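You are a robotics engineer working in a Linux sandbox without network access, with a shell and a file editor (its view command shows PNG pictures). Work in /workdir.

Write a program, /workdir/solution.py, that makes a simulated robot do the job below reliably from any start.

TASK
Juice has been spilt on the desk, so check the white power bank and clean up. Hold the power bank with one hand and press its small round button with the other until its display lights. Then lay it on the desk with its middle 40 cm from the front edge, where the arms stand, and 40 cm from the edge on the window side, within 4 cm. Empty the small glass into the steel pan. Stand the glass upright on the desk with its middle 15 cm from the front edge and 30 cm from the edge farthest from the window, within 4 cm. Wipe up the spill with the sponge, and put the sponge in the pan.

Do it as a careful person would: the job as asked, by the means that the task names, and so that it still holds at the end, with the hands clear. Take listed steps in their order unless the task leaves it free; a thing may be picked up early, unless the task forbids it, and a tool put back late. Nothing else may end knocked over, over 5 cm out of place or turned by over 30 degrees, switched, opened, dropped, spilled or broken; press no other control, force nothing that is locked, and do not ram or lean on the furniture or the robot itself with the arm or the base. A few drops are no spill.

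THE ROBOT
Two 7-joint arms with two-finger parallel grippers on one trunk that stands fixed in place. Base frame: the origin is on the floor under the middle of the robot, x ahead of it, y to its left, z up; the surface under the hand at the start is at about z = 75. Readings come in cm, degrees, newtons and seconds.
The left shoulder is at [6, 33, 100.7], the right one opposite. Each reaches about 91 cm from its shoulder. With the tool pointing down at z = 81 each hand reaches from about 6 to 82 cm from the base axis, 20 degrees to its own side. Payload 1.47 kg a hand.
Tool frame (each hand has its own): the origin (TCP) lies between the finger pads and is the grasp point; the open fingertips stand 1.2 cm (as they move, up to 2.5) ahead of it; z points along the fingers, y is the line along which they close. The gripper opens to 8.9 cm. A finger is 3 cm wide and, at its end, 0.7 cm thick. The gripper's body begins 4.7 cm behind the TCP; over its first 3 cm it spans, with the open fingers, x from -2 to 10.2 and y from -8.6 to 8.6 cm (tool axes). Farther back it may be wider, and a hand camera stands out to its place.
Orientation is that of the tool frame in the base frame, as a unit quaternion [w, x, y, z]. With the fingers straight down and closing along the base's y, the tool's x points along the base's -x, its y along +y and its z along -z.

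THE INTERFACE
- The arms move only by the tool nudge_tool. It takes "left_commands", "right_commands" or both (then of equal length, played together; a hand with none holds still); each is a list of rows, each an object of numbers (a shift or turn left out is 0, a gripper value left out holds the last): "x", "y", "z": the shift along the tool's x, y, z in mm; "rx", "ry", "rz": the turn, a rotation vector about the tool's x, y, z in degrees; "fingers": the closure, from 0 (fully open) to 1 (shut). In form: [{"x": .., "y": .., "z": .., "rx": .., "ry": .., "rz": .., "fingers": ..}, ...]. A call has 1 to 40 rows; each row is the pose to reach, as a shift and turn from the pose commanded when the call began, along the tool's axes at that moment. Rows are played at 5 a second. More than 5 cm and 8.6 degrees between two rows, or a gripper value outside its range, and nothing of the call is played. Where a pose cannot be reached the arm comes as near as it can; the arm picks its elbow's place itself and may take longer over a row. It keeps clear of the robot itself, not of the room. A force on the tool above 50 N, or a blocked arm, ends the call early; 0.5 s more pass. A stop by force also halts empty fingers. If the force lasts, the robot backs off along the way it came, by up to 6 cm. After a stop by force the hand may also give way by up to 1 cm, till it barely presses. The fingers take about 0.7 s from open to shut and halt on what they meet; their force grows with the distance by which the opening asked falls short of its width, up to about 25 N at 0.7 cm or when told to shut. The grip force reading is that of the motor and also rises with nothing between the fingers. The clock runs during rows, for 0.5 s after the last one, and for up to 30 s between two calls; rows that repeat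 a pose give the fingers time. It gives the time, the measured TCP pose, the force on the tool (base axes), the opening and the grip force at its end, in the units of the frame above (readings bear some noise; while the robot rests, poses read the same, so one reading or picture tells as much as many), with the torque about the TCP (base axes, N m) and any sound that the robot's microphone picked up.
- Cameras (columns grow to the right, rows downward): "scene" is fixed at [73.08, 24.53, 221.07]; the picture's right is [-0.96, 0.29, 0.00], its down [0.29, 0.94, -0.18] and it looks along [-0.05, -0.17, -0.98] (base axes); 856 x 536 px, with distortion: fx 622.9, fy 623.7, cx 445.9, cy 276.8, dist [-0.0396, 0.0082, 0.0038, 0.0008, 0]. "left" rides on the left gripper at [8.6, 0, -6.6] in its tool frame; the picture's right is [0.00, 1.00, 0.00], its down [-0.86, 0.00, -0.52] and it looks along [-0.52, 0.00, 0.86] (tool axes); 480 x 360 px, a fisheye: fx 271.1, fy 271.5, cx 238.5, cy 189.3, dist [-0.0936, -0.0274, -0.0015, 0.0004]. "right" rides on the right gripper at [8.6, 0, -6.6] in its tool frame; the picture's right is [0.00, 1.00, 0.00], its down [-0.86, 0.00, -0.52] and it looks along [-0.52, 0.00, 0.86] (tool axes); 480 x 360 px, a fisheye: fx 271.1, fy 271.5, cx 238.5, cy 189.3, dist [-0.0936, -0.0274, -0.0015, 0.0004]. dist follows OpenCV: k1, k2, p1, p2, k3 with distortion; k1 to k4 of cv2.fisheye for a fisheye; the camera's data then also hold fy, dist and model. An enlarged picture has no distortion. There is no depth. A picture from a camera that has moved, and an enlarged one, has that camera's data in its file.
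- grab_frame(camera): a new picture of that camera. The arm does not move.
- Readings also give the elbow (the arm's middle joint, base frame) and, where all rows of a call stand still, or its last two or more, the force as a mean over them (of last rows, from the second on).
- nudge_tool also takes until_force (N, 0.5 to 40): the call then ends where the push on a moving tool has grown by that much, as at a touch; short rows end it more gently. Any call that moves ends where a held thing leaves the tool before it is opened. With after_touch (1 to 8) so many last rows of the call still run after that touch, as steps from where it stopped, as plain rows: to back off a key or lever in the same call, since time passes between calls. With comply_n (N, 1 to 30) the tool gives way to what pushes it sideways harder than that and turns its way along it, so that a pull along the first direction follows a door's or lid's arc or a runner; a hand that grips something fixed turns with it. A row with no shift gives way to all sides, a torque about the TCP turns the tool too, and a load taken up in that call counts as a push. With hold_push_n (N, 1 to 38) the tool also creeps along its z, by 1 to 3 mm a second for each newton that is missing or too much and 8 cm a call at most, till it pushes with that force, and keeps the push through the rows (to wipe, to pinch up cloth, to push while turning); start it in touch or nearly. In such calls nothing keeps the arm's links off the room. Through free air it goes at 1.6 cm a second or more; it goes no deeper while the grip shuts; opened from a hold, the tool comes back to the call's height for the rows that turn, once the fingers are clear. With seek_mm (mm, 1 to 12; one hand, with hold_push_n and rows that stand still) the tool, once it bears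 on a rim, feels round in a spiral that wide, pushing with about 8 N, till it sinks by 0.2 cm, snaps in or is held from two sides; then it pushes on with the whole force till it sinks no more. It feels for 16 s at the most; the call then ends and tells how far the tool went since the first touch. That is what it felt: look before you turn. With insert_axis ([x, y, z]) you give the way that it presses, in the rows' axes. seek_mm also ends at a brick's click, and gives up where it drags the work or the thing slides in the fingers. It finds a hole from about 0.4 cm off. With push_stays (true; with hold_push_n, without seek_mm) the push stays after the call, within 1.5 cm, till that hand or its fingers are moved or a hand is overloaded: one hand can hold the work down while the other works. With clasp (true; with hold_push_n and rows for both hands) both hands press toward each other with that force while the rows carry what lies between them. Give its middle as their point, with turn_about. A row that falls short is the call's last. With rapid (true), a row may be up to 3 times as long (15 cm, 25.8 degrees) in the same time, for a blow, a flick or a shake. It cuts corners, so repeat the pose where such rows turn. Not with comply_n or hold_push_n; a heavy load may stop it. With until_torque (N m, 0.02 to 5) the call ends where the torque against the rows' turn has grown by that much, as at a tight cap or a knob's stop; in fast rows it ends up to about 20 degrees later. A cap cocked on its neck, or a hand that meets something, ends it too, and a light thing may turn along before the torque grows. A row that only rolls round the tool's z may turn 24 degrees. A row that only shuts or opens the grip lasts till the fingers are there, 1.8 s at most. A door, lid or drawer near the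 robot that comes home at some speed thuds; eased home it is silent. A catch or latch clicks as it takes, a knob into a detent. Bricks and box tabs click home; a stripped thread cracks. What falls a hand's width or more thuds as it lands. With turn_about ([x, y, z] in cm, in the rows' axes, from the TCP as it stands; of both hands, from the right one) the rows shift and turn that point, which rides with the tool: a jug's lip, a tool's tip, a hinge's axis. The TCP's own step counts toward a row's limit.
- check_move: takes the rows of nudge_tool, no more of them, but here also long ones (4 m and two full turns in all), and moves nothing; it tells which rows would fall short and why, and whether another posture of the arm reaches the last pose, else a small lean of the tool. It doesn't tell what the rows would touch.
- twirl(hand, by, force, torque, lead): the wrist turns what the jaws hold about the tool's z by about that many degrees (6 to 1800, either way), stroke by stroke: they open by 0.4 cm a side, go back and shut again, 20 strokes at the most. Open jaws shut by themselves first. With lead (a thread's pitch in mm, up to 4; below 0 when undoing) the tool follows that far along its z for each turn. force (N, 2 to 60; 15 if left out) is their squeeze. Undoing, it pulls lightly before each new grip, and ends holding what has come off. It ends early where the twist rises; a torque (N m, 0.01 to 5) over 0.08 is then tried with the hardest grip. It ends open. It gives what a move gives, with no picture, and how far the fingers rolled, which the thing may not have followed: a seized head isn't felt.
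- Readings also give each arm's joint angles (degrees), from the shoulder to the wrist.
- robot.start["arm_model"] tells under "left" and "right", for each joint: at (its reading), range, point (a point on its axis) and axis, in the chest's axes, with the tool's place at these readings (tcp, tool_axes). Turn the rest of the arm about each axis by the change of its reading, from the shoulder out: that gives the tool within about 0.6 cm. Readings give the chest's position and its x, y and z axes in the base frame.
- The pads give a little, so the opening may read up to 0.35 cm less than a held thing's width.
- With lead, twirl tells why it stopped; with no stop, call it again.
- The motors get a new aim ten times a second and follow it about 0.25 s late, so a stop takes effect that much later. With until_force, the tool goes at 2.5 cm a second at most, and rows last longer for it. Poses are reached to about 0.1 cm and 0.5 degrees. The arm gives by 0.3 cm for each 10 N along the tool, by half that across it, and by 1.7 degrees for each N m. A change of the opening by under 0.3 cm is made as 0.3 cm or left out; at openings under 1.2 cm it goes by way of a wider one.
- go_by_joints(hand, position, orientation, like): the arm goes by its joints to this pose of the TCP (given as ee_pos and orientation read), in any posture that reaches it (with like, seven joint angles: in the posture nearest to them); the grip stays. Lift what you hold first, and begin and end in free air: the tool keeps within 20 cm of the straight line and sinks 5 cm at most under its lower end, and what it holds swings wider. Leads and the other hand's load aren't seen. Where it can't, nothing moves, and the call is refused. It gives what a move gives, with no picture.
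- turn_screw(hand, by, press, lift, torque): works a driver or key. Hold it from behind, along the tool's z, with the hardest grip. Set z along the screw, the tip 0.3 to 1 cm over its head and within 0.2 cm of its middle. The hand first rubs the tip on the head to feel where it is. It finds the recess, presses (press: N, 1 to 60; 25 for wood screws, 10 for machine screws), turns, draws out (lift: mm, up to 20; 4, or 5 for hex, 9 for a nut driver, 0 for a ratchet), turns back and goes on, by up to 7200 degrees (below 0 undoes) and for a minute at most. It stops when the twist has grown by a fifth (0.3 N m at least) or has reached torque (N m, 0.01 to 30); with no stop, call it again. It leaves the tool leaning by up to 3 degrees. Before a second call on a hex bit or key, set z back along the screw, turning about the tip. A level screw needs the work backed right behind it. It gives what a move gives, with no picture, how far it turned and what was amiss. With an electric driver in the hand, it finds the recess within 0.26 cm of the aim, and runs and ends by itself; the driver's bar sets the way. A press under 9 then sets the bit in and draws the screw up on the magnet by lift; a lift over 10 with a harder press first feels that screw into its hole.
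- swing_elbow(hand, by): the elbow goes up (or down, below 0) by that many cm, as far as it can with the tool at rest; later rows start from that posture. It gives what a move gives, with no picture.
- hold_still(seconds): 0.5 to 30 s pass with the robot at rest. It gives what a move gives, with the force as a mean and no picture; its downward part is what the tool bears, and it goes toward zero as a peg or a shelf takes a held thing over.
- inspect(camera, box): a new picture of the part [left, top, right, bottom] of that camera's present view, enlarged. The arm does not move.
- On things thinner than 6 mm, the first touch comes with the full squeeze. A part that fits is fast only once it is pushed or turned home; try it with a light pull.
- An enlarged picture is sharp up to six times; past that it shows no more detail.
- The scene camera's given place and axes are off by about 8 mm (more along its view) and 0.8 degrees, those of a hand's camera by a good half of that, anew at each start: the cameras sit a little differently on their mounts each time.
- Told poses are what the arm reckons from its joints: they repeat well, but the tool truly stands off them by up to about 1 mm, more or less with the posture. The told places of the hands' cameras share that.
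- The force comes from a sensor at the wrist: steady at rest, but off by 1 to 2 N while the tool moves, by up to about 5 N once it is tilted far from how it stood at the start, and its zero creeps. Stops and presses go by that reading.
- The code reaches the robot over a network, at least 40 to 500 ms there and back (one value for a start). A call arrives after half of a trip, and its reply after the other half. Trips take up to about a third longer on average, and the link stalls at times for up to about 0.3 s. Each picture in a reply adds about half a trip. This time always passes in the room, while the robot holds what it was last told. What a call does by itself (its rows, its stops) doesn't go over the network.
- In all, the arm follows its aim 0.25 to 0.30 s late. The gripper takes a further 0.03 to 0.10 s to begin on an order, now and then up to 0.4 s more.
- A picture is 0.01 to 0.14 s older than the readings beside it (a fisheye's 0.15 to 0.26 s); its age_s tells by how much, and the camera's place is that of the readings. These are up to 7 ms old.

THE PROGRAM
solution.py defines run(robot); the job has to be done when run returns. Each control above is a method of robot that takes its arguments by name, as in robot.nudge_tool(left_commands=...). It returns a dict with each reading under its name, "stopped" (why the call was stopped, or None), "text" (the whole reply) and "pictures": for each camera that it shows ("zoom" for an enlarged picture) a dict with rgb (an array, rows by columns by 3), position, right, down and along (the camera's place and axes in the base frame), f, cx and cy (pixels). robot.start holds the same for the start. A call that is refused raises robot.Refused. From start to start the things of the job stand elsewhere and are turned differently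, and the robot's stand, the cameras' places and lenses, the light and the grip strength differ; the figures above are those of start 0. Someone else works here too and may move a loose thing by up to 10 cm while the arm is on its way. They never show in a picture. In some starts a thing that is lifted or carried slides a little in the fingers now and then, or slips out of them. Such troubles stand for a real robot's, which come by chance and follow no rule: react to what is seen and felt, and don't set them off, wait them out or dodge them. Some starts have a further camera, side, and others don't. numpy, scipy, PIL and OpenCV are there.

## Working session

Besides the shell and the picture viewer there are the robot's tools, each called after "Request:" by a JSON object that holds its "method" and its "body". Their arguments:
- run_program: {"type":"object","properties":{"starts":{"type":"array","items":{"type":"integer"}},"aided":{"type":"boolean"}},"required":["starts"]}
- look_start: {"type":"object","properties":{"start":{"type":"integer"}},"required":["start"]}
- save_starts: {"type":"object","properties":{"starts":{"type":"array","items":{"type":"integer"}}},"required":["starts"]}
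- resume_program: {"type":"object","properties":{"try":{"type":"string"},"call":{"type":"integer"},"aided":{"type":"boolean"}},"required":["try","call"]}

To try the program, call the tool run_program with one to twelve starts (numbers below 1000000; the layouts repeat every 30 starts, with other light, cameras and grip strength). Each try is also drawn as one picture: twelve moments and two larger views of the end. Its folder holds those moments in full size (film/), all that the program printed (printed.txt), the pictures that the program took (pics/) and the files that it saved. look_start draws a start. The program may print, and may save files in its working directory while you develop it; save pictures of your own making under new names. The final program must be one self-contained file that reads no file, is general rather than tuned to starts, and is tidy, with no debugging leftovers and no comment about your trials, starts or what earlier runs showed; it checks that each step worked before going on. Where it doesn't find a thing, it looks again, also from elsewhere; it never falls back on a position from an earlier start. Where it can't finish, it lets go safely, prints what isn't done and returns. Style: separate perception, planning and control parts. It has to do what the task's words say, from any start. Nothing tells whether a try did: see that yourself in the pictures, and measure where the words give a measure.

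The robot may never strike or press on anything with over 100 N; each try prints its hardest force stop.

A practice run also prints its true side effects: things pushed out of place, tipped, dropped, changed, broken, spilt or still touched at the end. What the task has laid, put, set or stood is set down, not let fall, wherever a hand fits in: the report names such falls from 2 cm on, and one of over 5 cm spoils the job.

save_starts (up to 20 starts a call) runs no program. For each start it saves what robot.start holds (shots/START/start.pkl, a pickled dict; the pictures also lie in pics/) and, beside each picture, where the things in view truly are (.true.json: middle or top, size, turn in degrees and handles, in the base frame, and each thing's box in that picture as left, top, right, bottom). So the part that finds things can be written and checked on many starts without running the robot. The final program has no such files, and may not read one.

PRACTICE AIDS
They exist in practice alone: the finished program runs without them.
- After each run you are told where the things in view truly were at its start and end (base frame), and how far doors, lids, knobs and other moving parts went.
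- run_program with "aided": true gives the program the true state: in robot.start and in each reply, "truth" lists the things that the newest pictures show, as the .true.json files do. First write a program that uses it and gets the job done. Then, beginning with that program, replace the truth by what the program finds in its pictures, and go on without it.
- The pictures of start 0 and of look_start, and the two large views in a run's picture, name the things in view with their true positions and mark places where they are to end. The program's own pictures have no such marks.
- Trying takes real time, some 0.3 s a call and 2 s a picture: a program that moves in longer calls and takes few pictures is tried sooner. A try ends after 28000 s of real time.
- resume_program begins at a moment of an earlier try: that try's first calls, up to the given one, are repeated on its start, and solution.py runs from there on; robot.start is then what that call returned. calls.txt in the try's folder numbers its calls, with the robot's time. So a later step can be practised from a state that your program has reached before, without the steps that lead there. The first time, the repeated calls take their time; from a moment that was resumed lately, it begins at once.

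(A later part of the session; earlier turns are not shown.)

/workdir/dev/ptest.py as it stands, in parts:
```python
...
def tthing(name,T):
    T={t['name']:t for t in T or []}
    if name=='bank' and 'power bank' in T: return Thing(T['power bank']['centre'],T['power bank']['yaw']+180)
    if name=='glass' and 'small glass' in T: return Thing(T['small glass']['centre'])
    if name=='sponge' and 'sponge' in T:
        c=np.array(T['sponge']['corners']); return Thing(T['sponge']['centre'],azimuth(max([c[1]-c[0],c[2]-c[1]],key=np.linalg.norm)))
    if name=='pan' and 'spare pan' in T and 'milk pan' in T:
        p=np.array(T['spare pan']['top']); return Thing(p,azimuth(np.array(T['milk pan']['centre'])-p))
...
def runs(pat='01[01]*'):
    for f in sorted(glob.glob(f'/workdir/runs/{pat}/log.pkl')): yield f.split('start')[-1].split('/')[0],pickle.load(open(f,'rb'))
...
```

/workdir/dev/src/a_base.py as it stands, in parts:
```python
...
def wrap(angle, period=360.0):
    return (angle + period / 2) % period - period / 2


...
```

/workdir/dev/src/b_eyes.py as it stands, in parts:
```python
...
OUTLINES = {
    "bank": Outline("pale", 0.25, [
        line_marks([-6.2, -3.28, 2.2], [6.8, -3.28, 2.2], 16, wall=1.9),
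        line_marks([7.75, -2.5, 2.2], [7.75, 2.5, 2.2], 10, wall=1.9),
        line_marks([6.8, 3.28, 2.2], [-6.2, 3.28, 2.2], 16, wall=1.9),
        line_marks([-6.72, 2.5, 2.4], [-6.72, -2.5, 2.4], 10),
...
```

```bash
cd /workdir/dev; cat plantest.py; cat util.py; cat aided_eyes.py; cat > /tmp/lay.py <<'E'
exec(open('/workdir/dev/ptest.py').read())
import json
seen={}
for s,D in runs('01[01234]*'):
    seen[int(s)%30]=D['start']['truth']
for k in sorted(seen):
    T=seen[k]; top=[t for t in T if t['name']=='repair desk'][0]['top']; o=np.array([top[0]-43.2,top[1]])
    print(k,o,*[f"{n[0]}:{(t.xy-o).round(0)} {wrap(t.yaw):.0f}" for n in OUTLINES if (t:=tthing(n,T))],sep='\t')
E
python3 /tmp/lay.py
```

```text
"""planner-level dry run on all layouts"""
import sys,pickle,json,time,glob
exec(open('/workdir/dev/src/a_base.py').read()); exec(open('/workdir/dev/src/c_plan.py').read())
np.set_printoptions(precision=1,suppress=True,linewidth=160)
class Body:
    def __init__(s,d):
        s.models={h:ArmModel(d,h) for h in HANDS}; s.q={h:np.radians(d[h+'_joint angles']) for h in HANDS}; s.g={h:FULL_GAP for h in HANDS}
    def posture(s,h): return s.q[h]
    def gap(s,h): return s.g[h]
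    def pose(s,h): return s.models[h].forward(s.q[h])[0][0]
class Clut:
    def __init__(s,d): s.d=d
    def distances(s,p):
        d=s.d; cy=(d.far+d.window)/2
        cl=np.hypot(p[...,0]-d.front-40.6,p[...,1]-d.window-12)-12
        mat=prism_distance(d.front+36-p[...,0],d.far-29-p[...,1])
        ck=np.hypot(p[...,0]-d.front-75,p[...,1]-cy+18)-16
        return prism_distance(np.minimum(cl,mat),p[...,2]-82),prism_distance(ck,p[...,2]-107)
def truth(n):
    T={}
    for f in glob.glob(f'/workdir/shots/{n}/pics/*.true.json'):
        d=json.load(open(f))
        for t in (d if isinstance(d,list) else d['things']): T[t['name']]=t
    return T
def setup(n):
    d=pickle.load(open(f'/workdir/shots/{n}/start.pkl','rb')); T=truth(n); sc=Scene(); top=T['repair desk']['top']
    sc.desk=Desk(top[0]-43.2,top[1]-60,top[1]+60); sc.clutter=Clut(sc.desk)
    c=np.array(T['sponge']['corners']); e=max([c[1]-c[0],c[2]-c[1]],key=np.linalg.norm)
    pan=np.array(T['spare pan']['top'])
    sc.things=dict(bank=Thing(T['power bank']['centre'],T['power bank']['yaw']+180),glass=Thing(T['small glass']['centre']),sponge=Thing(T['sponge']['centre'],azimuth(e)),
      pan=Thing(pan,azimuth(np.array(T['milk pan']['centre'])-pan)),spill=Thing([sc.desk.front+14,top[1]-7]))
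    b=Body(d); return b,sc,Planner(b,sc)
def desc(r): return 'none' if r is None else '%.1f'%r.cost+(' sw%d'%r.swing if r.swing else '')
def one(n):
    b,sc,P=setup(n); out=[]; t0=time.time()
    def go(h,r,tag):
        if r is None: out.append(tag+' NONE'); raise Setback(tag)
        w=P.way(h,r.start); b.q[h]=r.end; out.append(f'{tag} {desc(r)}'+(f' via{len(w)-1}' if len(w)>1 else ''))
    def ca(h,r,tag):
        if r is None: out.append(tag+' NONE'); raise Setback(tag)
        b.q[h]=r.end; out.append(f'{tag} {desc(r)}')
    def up(h,dz):
        m=b.models[h]; b.q[h]=m.solve(shifted(b.pose(h),dz*UP)[None],b.q[h][None],8)[0][0]
    nx=lambda g:next(g,None)
    def rest(h): r=nx(P.routes(h,P.rests(h))); P.way(h,r.start); b.q[h]=r.end
    for h in HANDS: rest(h)
    try:
        r=nx(r for r in P.routes('right',P.grasps('bank',sc.things['bank'],bank_grips(True)),ignore=('bank',)) if any(P.carries('right',P.presentations('right',r.note[0].grip),after=r)))
        go('right',r,'bank[%s]'%(r and int(grip_tilt(r.note[0].grip)))); g=r.note[0].grip; sc.held['right']=Hold('bank',g); b.g['right']=6.6; up('right',4)
        for r in P.carries('right',P.presentations('right',g),gap=6.6):
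            bank=r.keys[-1]@np.linalg.inv(g); p=nx(P.routes('left',P.presses(bank),gap=0,beside=r.end,ignore=('bank',)))
            if p: break
        ca('right',r,'show'); b.g['left']=0; go('left',p,'press%s'%(p and p.note,)); up('left',6); rest('left'); b.g['left']=FULL_GAP
        r=nx(P.carries('right',P.layings(g,P.goal_spots('bank')))); ca('right',r,'lay'); sc.things['bank']=r.note[1]; sc.held['right']=None; up('right',9); rest('right')
    except Setback as e: out.append(str(e)); sc.held['right']=None; sc.things['bank']=Thing(sc.desk.goal('bank'))
    try:
        h='left'; r=nx(r for r in P.routes(h,P.grasps('glass',sc.things['glass'],glass_grips(True)),ignore=('glass',)) if any(P.carries(h,P.pours(h,r.note[0].grip),gap=5.6,after=r)))
        go(h,r,'| glass[%s]'%(r and int(grip_tilt(r.note[0].grip)))); g=r.note[0].grip; sc.held[h]=Hold('glass',g); up(h,4)
        r=nx(P.carries(h,P.pours(h,g),gap=5.6)); ca(h,r,'pour')
        for k in densify(r.keys[::-1][:9],3,10): b.q[h]=b.models[h].solve(k[None],b.q[h][None],3)[0][0]
        r=nx(P.carries(h,P.layings(g,P.goal_spots('glass')))); ca(h,r,'stand'); sc.things['glass']=r.note[1]; sc.held[h]=None; up(h,9); rest(h)
    except Setback as e: out.append(str(e)); sc.held[h]=None; sc.things['glass']=Thing(sc.desk.goal('glass')); 
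    try:
        res=[]
        for h in HANDS:
            for r in P.routes(h,P.grasps('sponge',sc.things['sponge'],sponge_grips()),ignore=('sponge',)):
                g=r.note[0].grip; s=nx(P.routes(h,P.stowings(h,g),gap=6.5,hold=Hold('sponge',g),hollow=True,ignore=('sponge',)))
                if s: res.append((r.cost+s.cost,h,r))
        _,h,r=min(res,key=lambda v:v[0]) if res else (0,'left',None)
        go(h,r,'| sponge[%s %s]'%(h,r and int(grip_tilt(r.note[0].grip)))); g=r.note[0].grip; sc.held[h]=Hold('sponge',g); up(h,4)
        r=nx(P.carries(h,P.wipes(g),gap=4.5,ignore=('spill',))); ca(h,r,'wipe'); up(h,4)
        r=nx(P.carries(h,P.stowings(h,g),gap=6.5,hollow=True,ignore=('spill',))); ca(h,r,'stow[%s]'%(r and r.note[1]))
    except Setback as e: out.append(str(e))
    print(n,'%.0fs'%(time.time()-t0),', '.join(out),flush=True)
if __name__=='__main__':
    for n in map(int,sys.argv[1:]): one(n)
exec(open('/workdir/dev/lib0.py').read())
def load(f):
    p=json.load(open(f[:-4]+'.json')); p={k:(np.array(v) if isinstance(v,list) else v) for k,v in p.items()}
    p['rgb']=cv2.imread(f)[:,:,::-1].copy(); return p
def plane(p,o,u,v,nu,nv,res):
    a,b=np.meshgrid(np.arange(nu)*res,np.arange(nv)*res)
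    X=np.array(o,float)+a[...,None]*np.array(u,float)+b[...,None]*np.array(v,float)
    uv=project(p,X.reshape(-1,3)).reshape(nv,nu,2).astype(np.float32)
    return cv2.remap(p['rgb'],uv[...,0],uv[...,1],cv2.INTER_LINEAR)
def grid(im,step,u0,v0,du,dv):
    im=np.ascontiguousarray(im[:,:,::-1]); o=im.copy()
    for i,x in enumerate(range(0,im.shape[1],step)): cv2.line(o,(x,0),(x,im.shape[0]),(0,255,0),1); cv2.putText(im,'%g'%(u0+i*du),(x+1,10),0,.35,(0,255,255))
    for i,y in enumerate(range(0,im.shape[0],step)): cv2.line(o,(0,y),(im.shape[1],y),(0,255,0),1); cv2.putText(im,'%g'%(v0+i*dv),(0,y+10),0,.35,(0,255,255))
    return cv2.addWeighted(im,.8,o,.2,0)
def gam(im,g=0.6): return (255*(im/255.)**g).astype(np.uint8)
# ---- dev stand-in: truth-based eyes, and a log of every picture with its truth ----
import pickle, time as _time
LOG=[]; TR={}
def _truth(reply):
    for t in reply.get('truth',[]) or []: TR[t['name']]=t
    return {t['name']:t for t in reply.get('truth',[]) or []}
def tthing(name,T):
    if name=='bank' and 'power bank' in T: return Thing(T['power bank']['centre'],T['power bank']['yaw']+180)
    if name=='glass' and 'small glass' in T: return Thing(T['small glass']['centre'])
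    if name=='sponge' and 'sponge' in T:
        c=np.array(T['sponge']['corners']); return Thing(T['sponge']['centre'],azimuth(max([c[1]-c[0],c[2]-c[1]],key=np.linalg.norm)))
    if name=='pan' and 'spare pan' in T and 'milk pan' in T:
        p=np.array(T['spare pan']['top']); return Thing(p,azimuth(np.array(T['milk pan']['centre'])-p))
class Clut:
    def __init__(s,d): s.d=d
    def distances(s,p):
        d=s.d; cy=(d.far+d.window)/2
        cl=np.hypot(p[...,0]-d.front-40.6,p[...,1]-d.window-12)-12
        mat=prism_distance(d.front+36-p[...,0],d.far-29-p[...,1])
        ck=np.hypot(p[...,0]-d.front-75,p[...,1]-cy+18)-16
        return prism_distance(np.minimum(cl,mat),p[...,2]-82),prism_distance(ck,p[...,2]-107)
class Eyes:
    def __init__(s,body,scene,pics): s.body,s.scene=body,scene; _truth(body.robot.start)
    def view(s,cam,pic): return pic
    def update(s,view):
        held=[h.name for h in s.scene.held.values() if h]
        for n in ('bank','glass','sponge','pan'):
            t=tthing(n,TR)
            if t and n not in held:
                if n=='sponge' and n in s.scene.things: t.yaw=s.scene.things[n].yaw+wrap(t.yaw-s.scene.things[n].yaw,180)
                if n=='glass' and n in s.scene.things: t.yaw=s.scene.things[n].yaw
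                s.scene.things[n]=t
        return set(s.scene.things)
    def survey(s,views):
        top=TR['repair desk']['top']; sc=s.scene; sc.desk=Desk(top[0]-43.2,top[1]-60,top[1]+60); sc.clutter=Clut(sc.desk)
        sc.things['spill']=Thing([sc.desk.front+14,top[1]-7]); s.update(None); return True
    def load_pose(s,h): return s.body.pose(h)@np.linalg.inv(s.scene.held[h].grip)
    def refine_hold(s,view,h):
        t=tthing('bank',TR); s.scene.held[h]=Hold('bank',np.linalg.inv(level_frame(t.xy,t.yaw,TR['power bank']['centre'][2]-1.2-DESK_Z))@s.body.pose(h)); return True
    def is_clean(s,view): return True
CLICK=[0]
def display_lit(a,b,bank): return CLICK[0]>0
0	[29.  0.]	b:[  8. -22.] -138	s:[13.  7.] -145	p:[30.  2.] 28	g:[40. 25.] 0
1	[29.  0.]	b:[ 13. -41.] 20	s:[ 5. 11.] -151	p:[46. 14.] -8	g:[ 5. 27.] 0
2	[34.  0.]	b:[ 11. -38.] -135	s:[ 8. 18.] -156	p:[29.  2.] 87	g:[ 6. 47.] 0
3	[39.  0.]	b:[  7. -40.] -2	s:[26. -5.] 100	p:[51.  7.] 39	g:[ 6. 31.] 0
4	[34.  0.]	b:[ 26. -17.] -172	s:[ 6. 28.] -97	p:[56. 14.] 19	g:[22. 17.] 0
5	[34. -5.]	b:[ 17. -38.] 36	s:[14.  8.] 122	p:[50. 10.] 12	g:[20. 19.] 0
6	[39. -5.]	b:[ 22. -20.] -156	s:[13. 16.] -104	p:[41.  6.] 25	g:[31. 49.] 0
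7	[34.  5.]	b:[ 14. -45.] 168	s:[30. -2.] -132	p:[47.  8.] 15	g:[ 6. 29.] 0
8	[34.  5.]	b:[ 13. -41.] -164	s:[ 8. 16.] 177	p:[31. 21.] -54	g:[17. 48.] 0
9	[34.  0.]	b:[ 23. -29.] -93	s:[32. -4.] -149	p:[46. 15.] -171	g:[28. 30.] 0
10	[34.  0.]	b:[ 14. -39.] 53	s:[13.  5.] -165	p:[44. 18.] -95	g:[18. 14.] 0
11	[34.  0.]	b:[  9. -32.] -112	s:[12.  7.] 100	p:[30. -1.] 88	g:[10. 21.] 0
12	[ 29. -15.]	b:[ 27. -17.] 75	s:[27. 26.] 174	p:[51.  6.] -8	g:[31. 50.] 0
13	[29.  0.]	b:[ 30. -21.] 4	s:[ 6. 18.] 93	p:[32. 14.] -53	g:[22. 42.] 0
14	[29.  0.]	b:[ 13. -47.] 12	s:[ 6. 18.] 125	p:[48.  3.] -1	g:[40. 19.] 0
15	[29.  0.]	b:[  5. -38.] -115	s:[ 4. 18.] 121	p:[54.  5.] 102	g:[23. 40.] 0
16	[34.  5.]	b:[38. -9.] 175	s:[18. 12.] -139	p:[47. 10.] 37	g:[18. 42.] 0
17	[29. -5.]	b:[ 11. -25.] 146	s:[30. -3.] 110	p:[57.  6.] 90	g:[ 6. 43.] 0
18	[ 24. -10.]	b:[ 15. -19.] 175	s:[32.  1.] -122	p:[56. 15.] -32	g:[24. 29.] 0
19	[29.  0.]	b:[ 20. -38.] 113	s:[27.  4.] -138	p:[46. 18.] -74	g:[15. 44.] 0
20	[34. -5.]	b:[ 30. -10.] 152	s:[6. 5.] -109	p:[24. 12.] 5	g:[ 5. 39.] 0
21	[34. -5.]	b:[ 17. -26.] 114	s:[28. 18.] 119	p:[57. 12.] -176	g:[19. 53.] 0
22	[34.  0.]	b:[  7. -25.] 111	s:[ 4. -8.] 98	p:[35. 15.] -101	g:[15. 27.] 0
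23	[34.  0.]	b:[ 31. -24.] -36	s:[30.  1.] -138	p:[51. 13.] -98	g:[24. 33.] 0
24	[34.  0.]	b:[ 14. -34.] -174	s:[29. 15.] -142	p:[50. 18.] -74	g:[ 5. 30.] 0
25	[34.  0.]	b:[  8. -24.] 162	s:[30.  4.] 161	p:[46. 20.] 3	g:[22. 15.] 0
26	[39. -5.]	b:[ 31. -22.] 63	s:[6. 9.] 91	p:[45. 17.] -115	g:[14. 56.] 0
27	[39.  0.]	b:[ 33. -26.] 172	s:[10. 18.] 109	p:[46.  2.] -171	g:[23. 53.] 0
28	[34.  0.]	b:[28. -1.] -64	s:[ 5. 30.] 104	p:[43. 20.] -174	g:[17. 47.] 0
29	[29.  0.]	b:[  8. -22.] 136	s:[11. 17.] -101	p:[54. 11.] 177	g:[23. 25.] 0
```

```bash
cd /workdir/dev; cat build.sh; wc -l src/*.py; cat src/a_base.py
```

```text
#!/bin/bash
# build.sh [dev]  -> /workdir/solution.py
cd /workdir/dev
python3 - "$@" <<'P'
import sys
parts=[open(f'src/{n}.py').read().rstrip('\n')+'\n' for n in ('a_base','b_eyes','c_plan','d_ctrl','e_job')]
if 'dev' in sys.argv: parts.append(open('devlog.py').read())
open('/workdir/solution.py','w').write('\n\n'.join(parts))
P
python3 -m py_compile /workdir/solution.py && wc -l /workdir/solution.py
  328 src/a_base.py
  452 src/b_eyes.py
  421 src/c_plan.py
  110 src/d_ctrl.py
  413 src/e_job.py
 1724 total
"""Checks the power bank, empties the glass into the pan and wipes up the spill.

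The parts: what is known of the things and the robot, perception (pictures to places),
planning (places to rehearsed routes), control (routes to robot calls) and the job.
Lengths are in cm, angles in degrees and forces in N; only postures are in radians.
"""
from collections import namedtuple
from copy import copy
from itertools import islice, product

import cv2
import numpy as np
from scipy.ndimage import distance_transform_edt
from scipy.sparse.csgraph import dijkstra
from scipy.spatial.transform import Rotation

# ======================================================================================
# The task, the things and the robot
# ======================================================================================

HANDS = ("left", "right")
DESK_Z = 75.0
BANK_GOAL = (40.0, 40.0)        # from the front edge, from the edge on the window side
GLASS_GOAL = (15.0, 30.0)       # from the front edge, from the edge far from the window

# A thing's frame lies in the middle of its foot. Its x points to the bank's button end,
# along the sponge's long side or along the pan's handle.
BANK_SIZE = (15.3, 6.6, 2.4)
BUTTON = np.array([5.65, -1.35, BANK_SIZE[2]])
DISPLAY = np.array([5.77, 1.7, BANK_SIZE[2]])
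SPONGE_SIZE = (9.0, 6.2, 3.2)
GLASS_RADIUS, GLASS_FOOT, GLASS_HEIGHT = 2.9, 2.2, 7.2
PAN_RADIUS, PAN_HEIGHT, PAN_FLOOR = 6.6, 7.1, 0.4

# Things as obstacles: rounded upright prisms (x, half length, half width, radius, height).
PRISMS = {
    "bank": [(0.0, 7.0, 2.7, 0.6, BANK_SIZE[2])],
    "sponge": [(0.0, 4.1, 2.7, 0.4, SPONGE_SIZE[2])],
    "glass": [(0.0, 0.0, 0.0, GLASS_RADIUS, GLASS_HEIGHT)],
    "pan": [(0.0, 0.0, 0.0, PAN_RADIUS + 0.3, PAN_HEIGHT), (10.0, 2.0, 0.0, 1.3, 8.2),
            (17.0, 4.0, 0.0, 1.4, 9.8)],
    "spill": [(0.0, 0.0, 0.0, 4.0, 0.3)],
}
# Things as loads, and as what hides the desk: spheres (x, y, z, radius).
SPHERES = {
    "bank": [(x, y, 1.2, 1.4) for x in (-6.4, -3.2, 0.0, 3.2, 6.4) for y in (-2.0, 2.0)],
    "sponge": [(x, y, 1.6, 1.7) for x in (-3.0, 0.0, 3.0) for y in (-1.6, 1.6)],
    "glass": [(0.0, 0.0, 2.0, 2.6), (0.0, 0.0, 5.2, 3.1)],
    "pan": [(0.0, 0.0, 4.0, 7.6)] + [(x, 0.0, 4.4 + 0.2 * x, 1.8) for x in range(8, 23, 2)],
}

FULL_GAP = 8.89
CAMERA_AT = np.array([8.65, 0.0, -6.61])        # a hand's camera, in the tool frame
CAMERA_SLANT = 31.0                             # between its view and the fingers
HAND_SPHERES = [
    (0.0, -2.8, -7.2, 2.5), (0.0, 0.0, -7.2, 2.5), (0.0, 2.8, -7.2, 2.5),
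    (0.0, -2.0, -11.5, 3.6), (0.0, 2.0, -11.5, 3.6), (-3.8, 0.0, -10.2, 2.2),
    (9.2, 0.0, -8.4, 2.2), (6.0, 0.0, -11.0, 1.6),
    (0.0, 0.0, -16.5, 4.2), (0.0, -4.3, -16.5, 1.5), (0.0, 0.0, -21.0, 4.0),
]

Hold = namedtuple("Hold", "name grip")          # grip: the tool's pose in the thing's frame


class Setback(Exception):
    """A step did not work out and has to be begun anew."""


# ======================================================================================
# Geometry and the model of the scene
# ======================================================================================

UP = np.array([0.0, 0.0, 1.0])


def heading(angle):
    """The level unit vector of that azimuth."""
    return np.array([np.cos(np.radians(angle)), np.sin(np.radians(angle)), 0.0])


def azimuth(vector):
    return float(np.degrees(np.arctan2(vector[1], vector[0])))


def wrap(angle, period=360.0):
    return (angle + period / 2) % period - period / 2


def frame(position, axes):
    pose = np.eye(4)
    pose[:3, :3], pose[:3, 3] = axes, position
    return pose


def level_frame(xy, yaw, height=0.0):
    """The frame of a level thing that high above the desk."""
    return frame([xy[0], xy[1], DESK_Z + height],
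                 np.column_stack([heading(yaw), heading(yaw + 90), UP]))


def hand_axes(camera_side, tilt=0.0, roll=0.0):
    """Tool axes, from fingers down: tilt swings them toward the camera's side."""
    down = np.column_stack([heading(camera_side), heading(camera_side - 90), -UP])
    return down @ Rotation.from_euler("YZ", [tilt, roll], degrees=True).as_matrix()


def shifted(pose, shift):
    return frame(pose[:3, 3] + shift, pose[:3, :3])


def transform(pose, points):
    return np.asarray(points, float) @ pose[:3, :3].T + pose[:3, 3]


def turn_between(first, second):
    """The rotation vector from one pose to another, in the first one's axes."""
    return Rotation.from_matrix(first[:3, :3].T @ second[:3, :3]).as_rotvec(degrees=True)


def blend(first, second, shares):
    shares = np.asarray(shares, float)[:, None]
    turns = Rotation.from_rotvec(shares * turn_between(first, second), degrees=True)
    poses = np.tile(np.eye(4), (len(shares), 1, 1))
    poses[:, :3, :3] = first[:3, :3] @ turns.as_matrix()
    poses[:, :3, 3] = first[:3, 3] + shares * (second[:3, 3] - first[:3, 3])
    return poses


def densify(keys, step, turn):
    """Poses along the key poses, from the first to the last, at most that far apart."""
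    poses = [keys[0]]
    for first, second in zip(keys, keys[1:]):
        size = max(np.linalg.norm(second[:3, 3] - first[:3, 3]) / step,
                   np.linalg.norm(turn_between(first, second)) / turn)
        count = int(np.ceil(size - 1e-6))
        if count:
            poses.extend(blend(first, second, np.arange(1, count + 1) / count))
    return poses


def lattice(middle, half_sizes, step):
    """Points on the desk round that middle, as an array by x and y."""
    xs, ys = (np.arange(-half, half + step / 2, step) for half in np.broadcast_to(half_sizes, 2))
    return np.stack(np.broadcast_arrays(middle[0] + xs[:, None], middle[1] + ys, DESK_Z), -1)


def prism_distance(flat, above):
    """The distance to an upright prism, from those to its outline and its top."""
    return np.where((flat > 0) & (above > 0), np.hypot(flat, above), np.maximum(flat, above))


def fingertip(gap):
    """How far the fingertips stand ahead of the TCP."""
    return float(np.interp(gap, [0.0, 4.5, 6.6, FULL_GAP], [2.45, 2.2, 1.85, 1.25]))


def finger_spheres(gap):
    tip, pad = fingertip(gap), gap / 2
    knuckle = np.interp(gap, [0.0, 5.7, FULL_GAP], [3.6, 6.2, 7.1])
    one = [(-1.0, pad + 0.35, tip - 0.5, 0.5), (1.0, pad + 0.35, tip - 0.5, 0.5),
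           (-0.7, pad + 0.7, tip - 2.4, 0.85), (0.7, pad + 0.7, tip - 2.4, 0.85),
           (0.0, pad + 1.0, tip - 4.4, 1.2), (0.0, pad + 2.5, tip - 6.1, 1.0),
           (0.0, knuckle, -6.4, 1.5)]
    return one + [(x, -y, z, radius) for x, y, z, radius in one]


class Thing:
    """Where something lies on the desk, and by about how much that may be wrong."""

    def __init__(self, xy, yaw=0.0, doubt=2.0):
        self.xy, self.yaw, self.doubt = np.array(xy[:2], float), float(yaw), doubt

    @property
    def frame(self):
        return level_frame(self.xy, self.yaw)

    def distance(self, xy):
        return float(np.linalg.norm(self.xy - xy[:2]))


class Desk:
    """The edges of the desk top, along the desk's own axes, which are turned by yaw."""

    def __init__(self, front, window, far, yaw=0.0):
        self.front, self.window, self.far, self.yaw = front, window, far, yaw
        self.axes = np.array([heading(yaw)[:2], heading(yaw + 90)[:2]])

    def inset(self, points):
        """How far points lie inside the front edge and inside the nearer side edge."""
        own = points[..., :2] @ self.axes.T
        return own[..., 0] - self.front, np.minimum(own[..., 1] - self.window,
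                                                    self.far - own[..., 1])

    def goal(self, name):
        if name == "bank":
            return np.array([self.front + BANK_GOAL[0], self.window + BANK_GOAL[1]]) @ self.axes
        return np.array([self.front + GLASS_GOAL[0], self.far - GLASS_GOAL[1]]) @ self.axes


class Scene:
    """All that has been found out about the desk and what is on it."""

    def __init__(self):
        self.desk = None
        self.things = {}
        self.clutter = None
        self.held = dict.fromkeys(HANDS)

    def lying(self):
        in_hand = [hold.name for hold in self.held.values() if hold]
        return {name: thing for name, thing in self.things.items() if name not in in_hand}


class ArmModel:
    """Kinematics and rough shape of one arm; it works on many postures at once."""

    FOREARM = 34.25

    def __init__(self, start, hand):
        model = start["arm_model"][hand]
        chest, origin = np.array(start["chest axes"]), np.array(start["chest position"])
        self.at, self.limits = np.radians(model["at"]), np.radians(model["range"])
        self.points = np.array(model["point"]) @ chest + origin
        self.axes = np.array(model["axis"]) @ chest
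        self.axes /= np.linalg.norm(self.axes, axis=1, keepdims=True)
        self.tcp = np.array(model["tcp"]) @ chest + origin
        self.tool_axes = Rotation.from_matrix((np.array(model["tool_axes"]) @ chest).T).as_matrix()
        self.skew = np.array([np.cross(np.eye(3), axis) for axis in self.axes])
        self.shoulder = self.points[0]
        bent = np.zeros((60, 7))
        bent[:, 3] = np.linspace(*self.limits[3], len(bent))
        spans = np.linalg.norm(self.forward(bent)[1][:, 5] - self.shoulder, axis=1)
        self.limits[3, 0] = bent[spans.argmax(), 3]     # the elbow is not to be overstretched

    def forward(self, postures):
        """Tool poses, and a point on each joint's axis with its direction."""
        angles = (np.atleast_2d(postures) - self.at)[..., None, None]
        count = len(angles)
        turn, shift = np.tile(np.eye(3), (count, 1, 1)), np.zeros((count, 3))
        points, axes = np.zeros((2, count, 7, 3))
        for joint, skew in enumerate(self.skew):
            points[:, joint] = turn @ self.points[joint] + shift
            axes[:, joint] = turn @ self.axes[joint]
            turn = turn @ (np.eye(3) + np.sin(angles[:, joint]) * skew
                           + (1 - np.cos(angles[:, joint])) * (skew @ skew))
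            shift = points[:, joint] - turn @ self.points[joint]
        tools = np.tile(np.eye(4), (count, 1, 1))
        tools[:, :3, :3], tools[:, :3, 3] = turn @ self.tool_axes, turn @ self.tcp + shift
        return tools, points, axes

    def elbow_out(self, points):
        """How far the elbow stands aside of the upright plane through shoulder and wrist."""
        aside = np.cross(UP, points[:, 5] - self.shoulder)
        aside /= np.linalg.norm(aside, axis=1, keepdims=True) + 1e-9
        return ((points[:, 3] - self.shoulder) * aside).sum(1), aside

    def solve(self, targets, postures, steps, elbow=None):
        """Moves toward the targets by least joint motion, as the robot does, or else with
        the elbow that far out. Gives the postures and their miss before the last step."""
        for _ in range(steps):
            tools, points, axes = self.forward(postures)
            turns = Rotation.from_matrix(targets[:, :3, :3] @ tools[:, :3, :3].transpose(0, 2, 1))
            error = np.hstack([(targets[:, :3, 3] - tools[:, :3, 3]) / 20, turns.as_rotvec()])
            miss = 20 * np.linalg.norm(error, axis=1)
            effects = np.concatenate([np.cross(axes, tools[:, None, :3, 3] - points) / 20, axes], 2)
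            if elbow is not None:
                out, aside = self.elbow_out(points)
                swing = np.cross(axes, points[:, 3:4] - points) @ aside[..., None]
                swing[:, 3:] = 0
                effects = np.concatenate([effects, swing / 60], 2)
                error = np.column_stack([error, np.clip(elbow - out, -5, 5) / 60])
            square = effects.transpose(0, 2, 1) @ effects + 2e-3 * np.eye(error.shape[1])
            step = (effects @ np.linalg.solve(square, error[..., None]))[..., 0]
            step /= np.maximum(1.0, np.abs(step).max(1, keepdims=True) / 0.35)
            postures = np.clip(postures + step, self.limits[:, 0], self.limits[:, 1])
        return postures, miss

    def postures_for(self, targets):
        """Postures by target, bend of the wrist (either way) and side of the elbow."""
        bends, elbows = np.radians([70.0, -45.0]), np.array([0.0, -9.0, 9.0, -17.0, 17.0])
        targets = targets.repeat(len(bends), axis=0)
        wrists = targets[:, :3, 3] - 25 * targets[:, :3, 2] - self.shoulder
        seeds = np.zeros((len(targets), 7))
        seeds[:, 0] = np.arctan2(wrists[:, 1], wrists[:, 0]) * self.axes[0, 2]
        seeds[:, 3], seeds[:, 5] = np.radians(110.0), np.resize(bends, len(seeds))
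        tools, _, axes = self.forward(seeds)
        have, want = tools[:, :3, 1], targets[:, :3, 1]
        seeds[:, 6] = np.arctan2((np.cross(have, want) * axes[:, 6]).sum(1), (have * want).sum(1))
        seeds = self.solve(targets, seeds, 14, elbow=0.0)[0].repeat(len(elbows), axis=0)
        targets = targets.repeat(len(elbows), axis=0)
        seeds = self.solve(targets, seeds, 9, elbow=np.resize(elbows, len(seeds)))[0]
        return self.solve(targets, seeds, 4)[0].reshape(-1, len(bends), len(elbows), 7)

    def elbow_raised(self, posture):
        target = self.forward(posture)[0]
        return self.solve(target, self.solve(target, posture[None], 16, elbow=0.0)[0], 3)[0][0]

    def spheres(self, postures, gap, hold=None):
        """Centres and radii of spheres that cover each part, for each posture."""
        tools, points, axes = self.forward(postures)
        shoulder, upper, elbow, wrist = (points[:, joint] for joint in (0, 2, 3, 5))
        along = axes[:, 4] * np.sign((axes[:, 4] * (wrist - elbow)).sum(1, keepdims=True))
        root, hinge, side = wrist - self.FOREARM * along, axes[:, 3], axes[:, 5]
        links = {
            "upper arm": [(shoulder, 7.0), (0.67 * shoulder + 0.33 * upper, 6.5),
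                          (0.33 * shoulder + 0.67 * upper, 6.0), (elbow + 5 * hinge, 5.5),
                          (elbow - 5 * hinge, 5.5), (root, 5.0), (root + 8 * along, 5.0)],
            "forearm": [(root + 15 * along, 4.8), (root + 24 * along + 2.5 * side, 4.5),
                        (root + 24 * along - 2.5 * side, 4.5)],
            "wrist": [(wrist, 4.5), (wrist + 5 * side, 4.2), (wrist - 5 * side, 4.2),
                      (tools[:, :3, 3] - 26 * tools[:, :3, 2], 4.2)],
        }
        parts = {name: (np.stack([centre for centre, _ in link], 1),
                        np.array([radius for _, radius in link])) for name, link in links.items()}
        riding = {"hand": np.array(HAND_SPHERES), "fingers": np.array(finger_spheres(gap))}
        if hold:
            riding["load"] = np.array(SPHERES[hold.name])
            riding["load"][:, :3] = transform(np.linalg.inv(hold.grip), riding["load"][:, :3])
        for name, own in riding.items():
            centres = own[:, :3] @ tools[:, :3, :3].transpose(0, 2, 1) + tools[:, None, :3, 3]
            parts[name] = (centres, own[:, 3])
        return parts


def other(hand):
    return HANDS[1 - HANDS.index(hand)]
```

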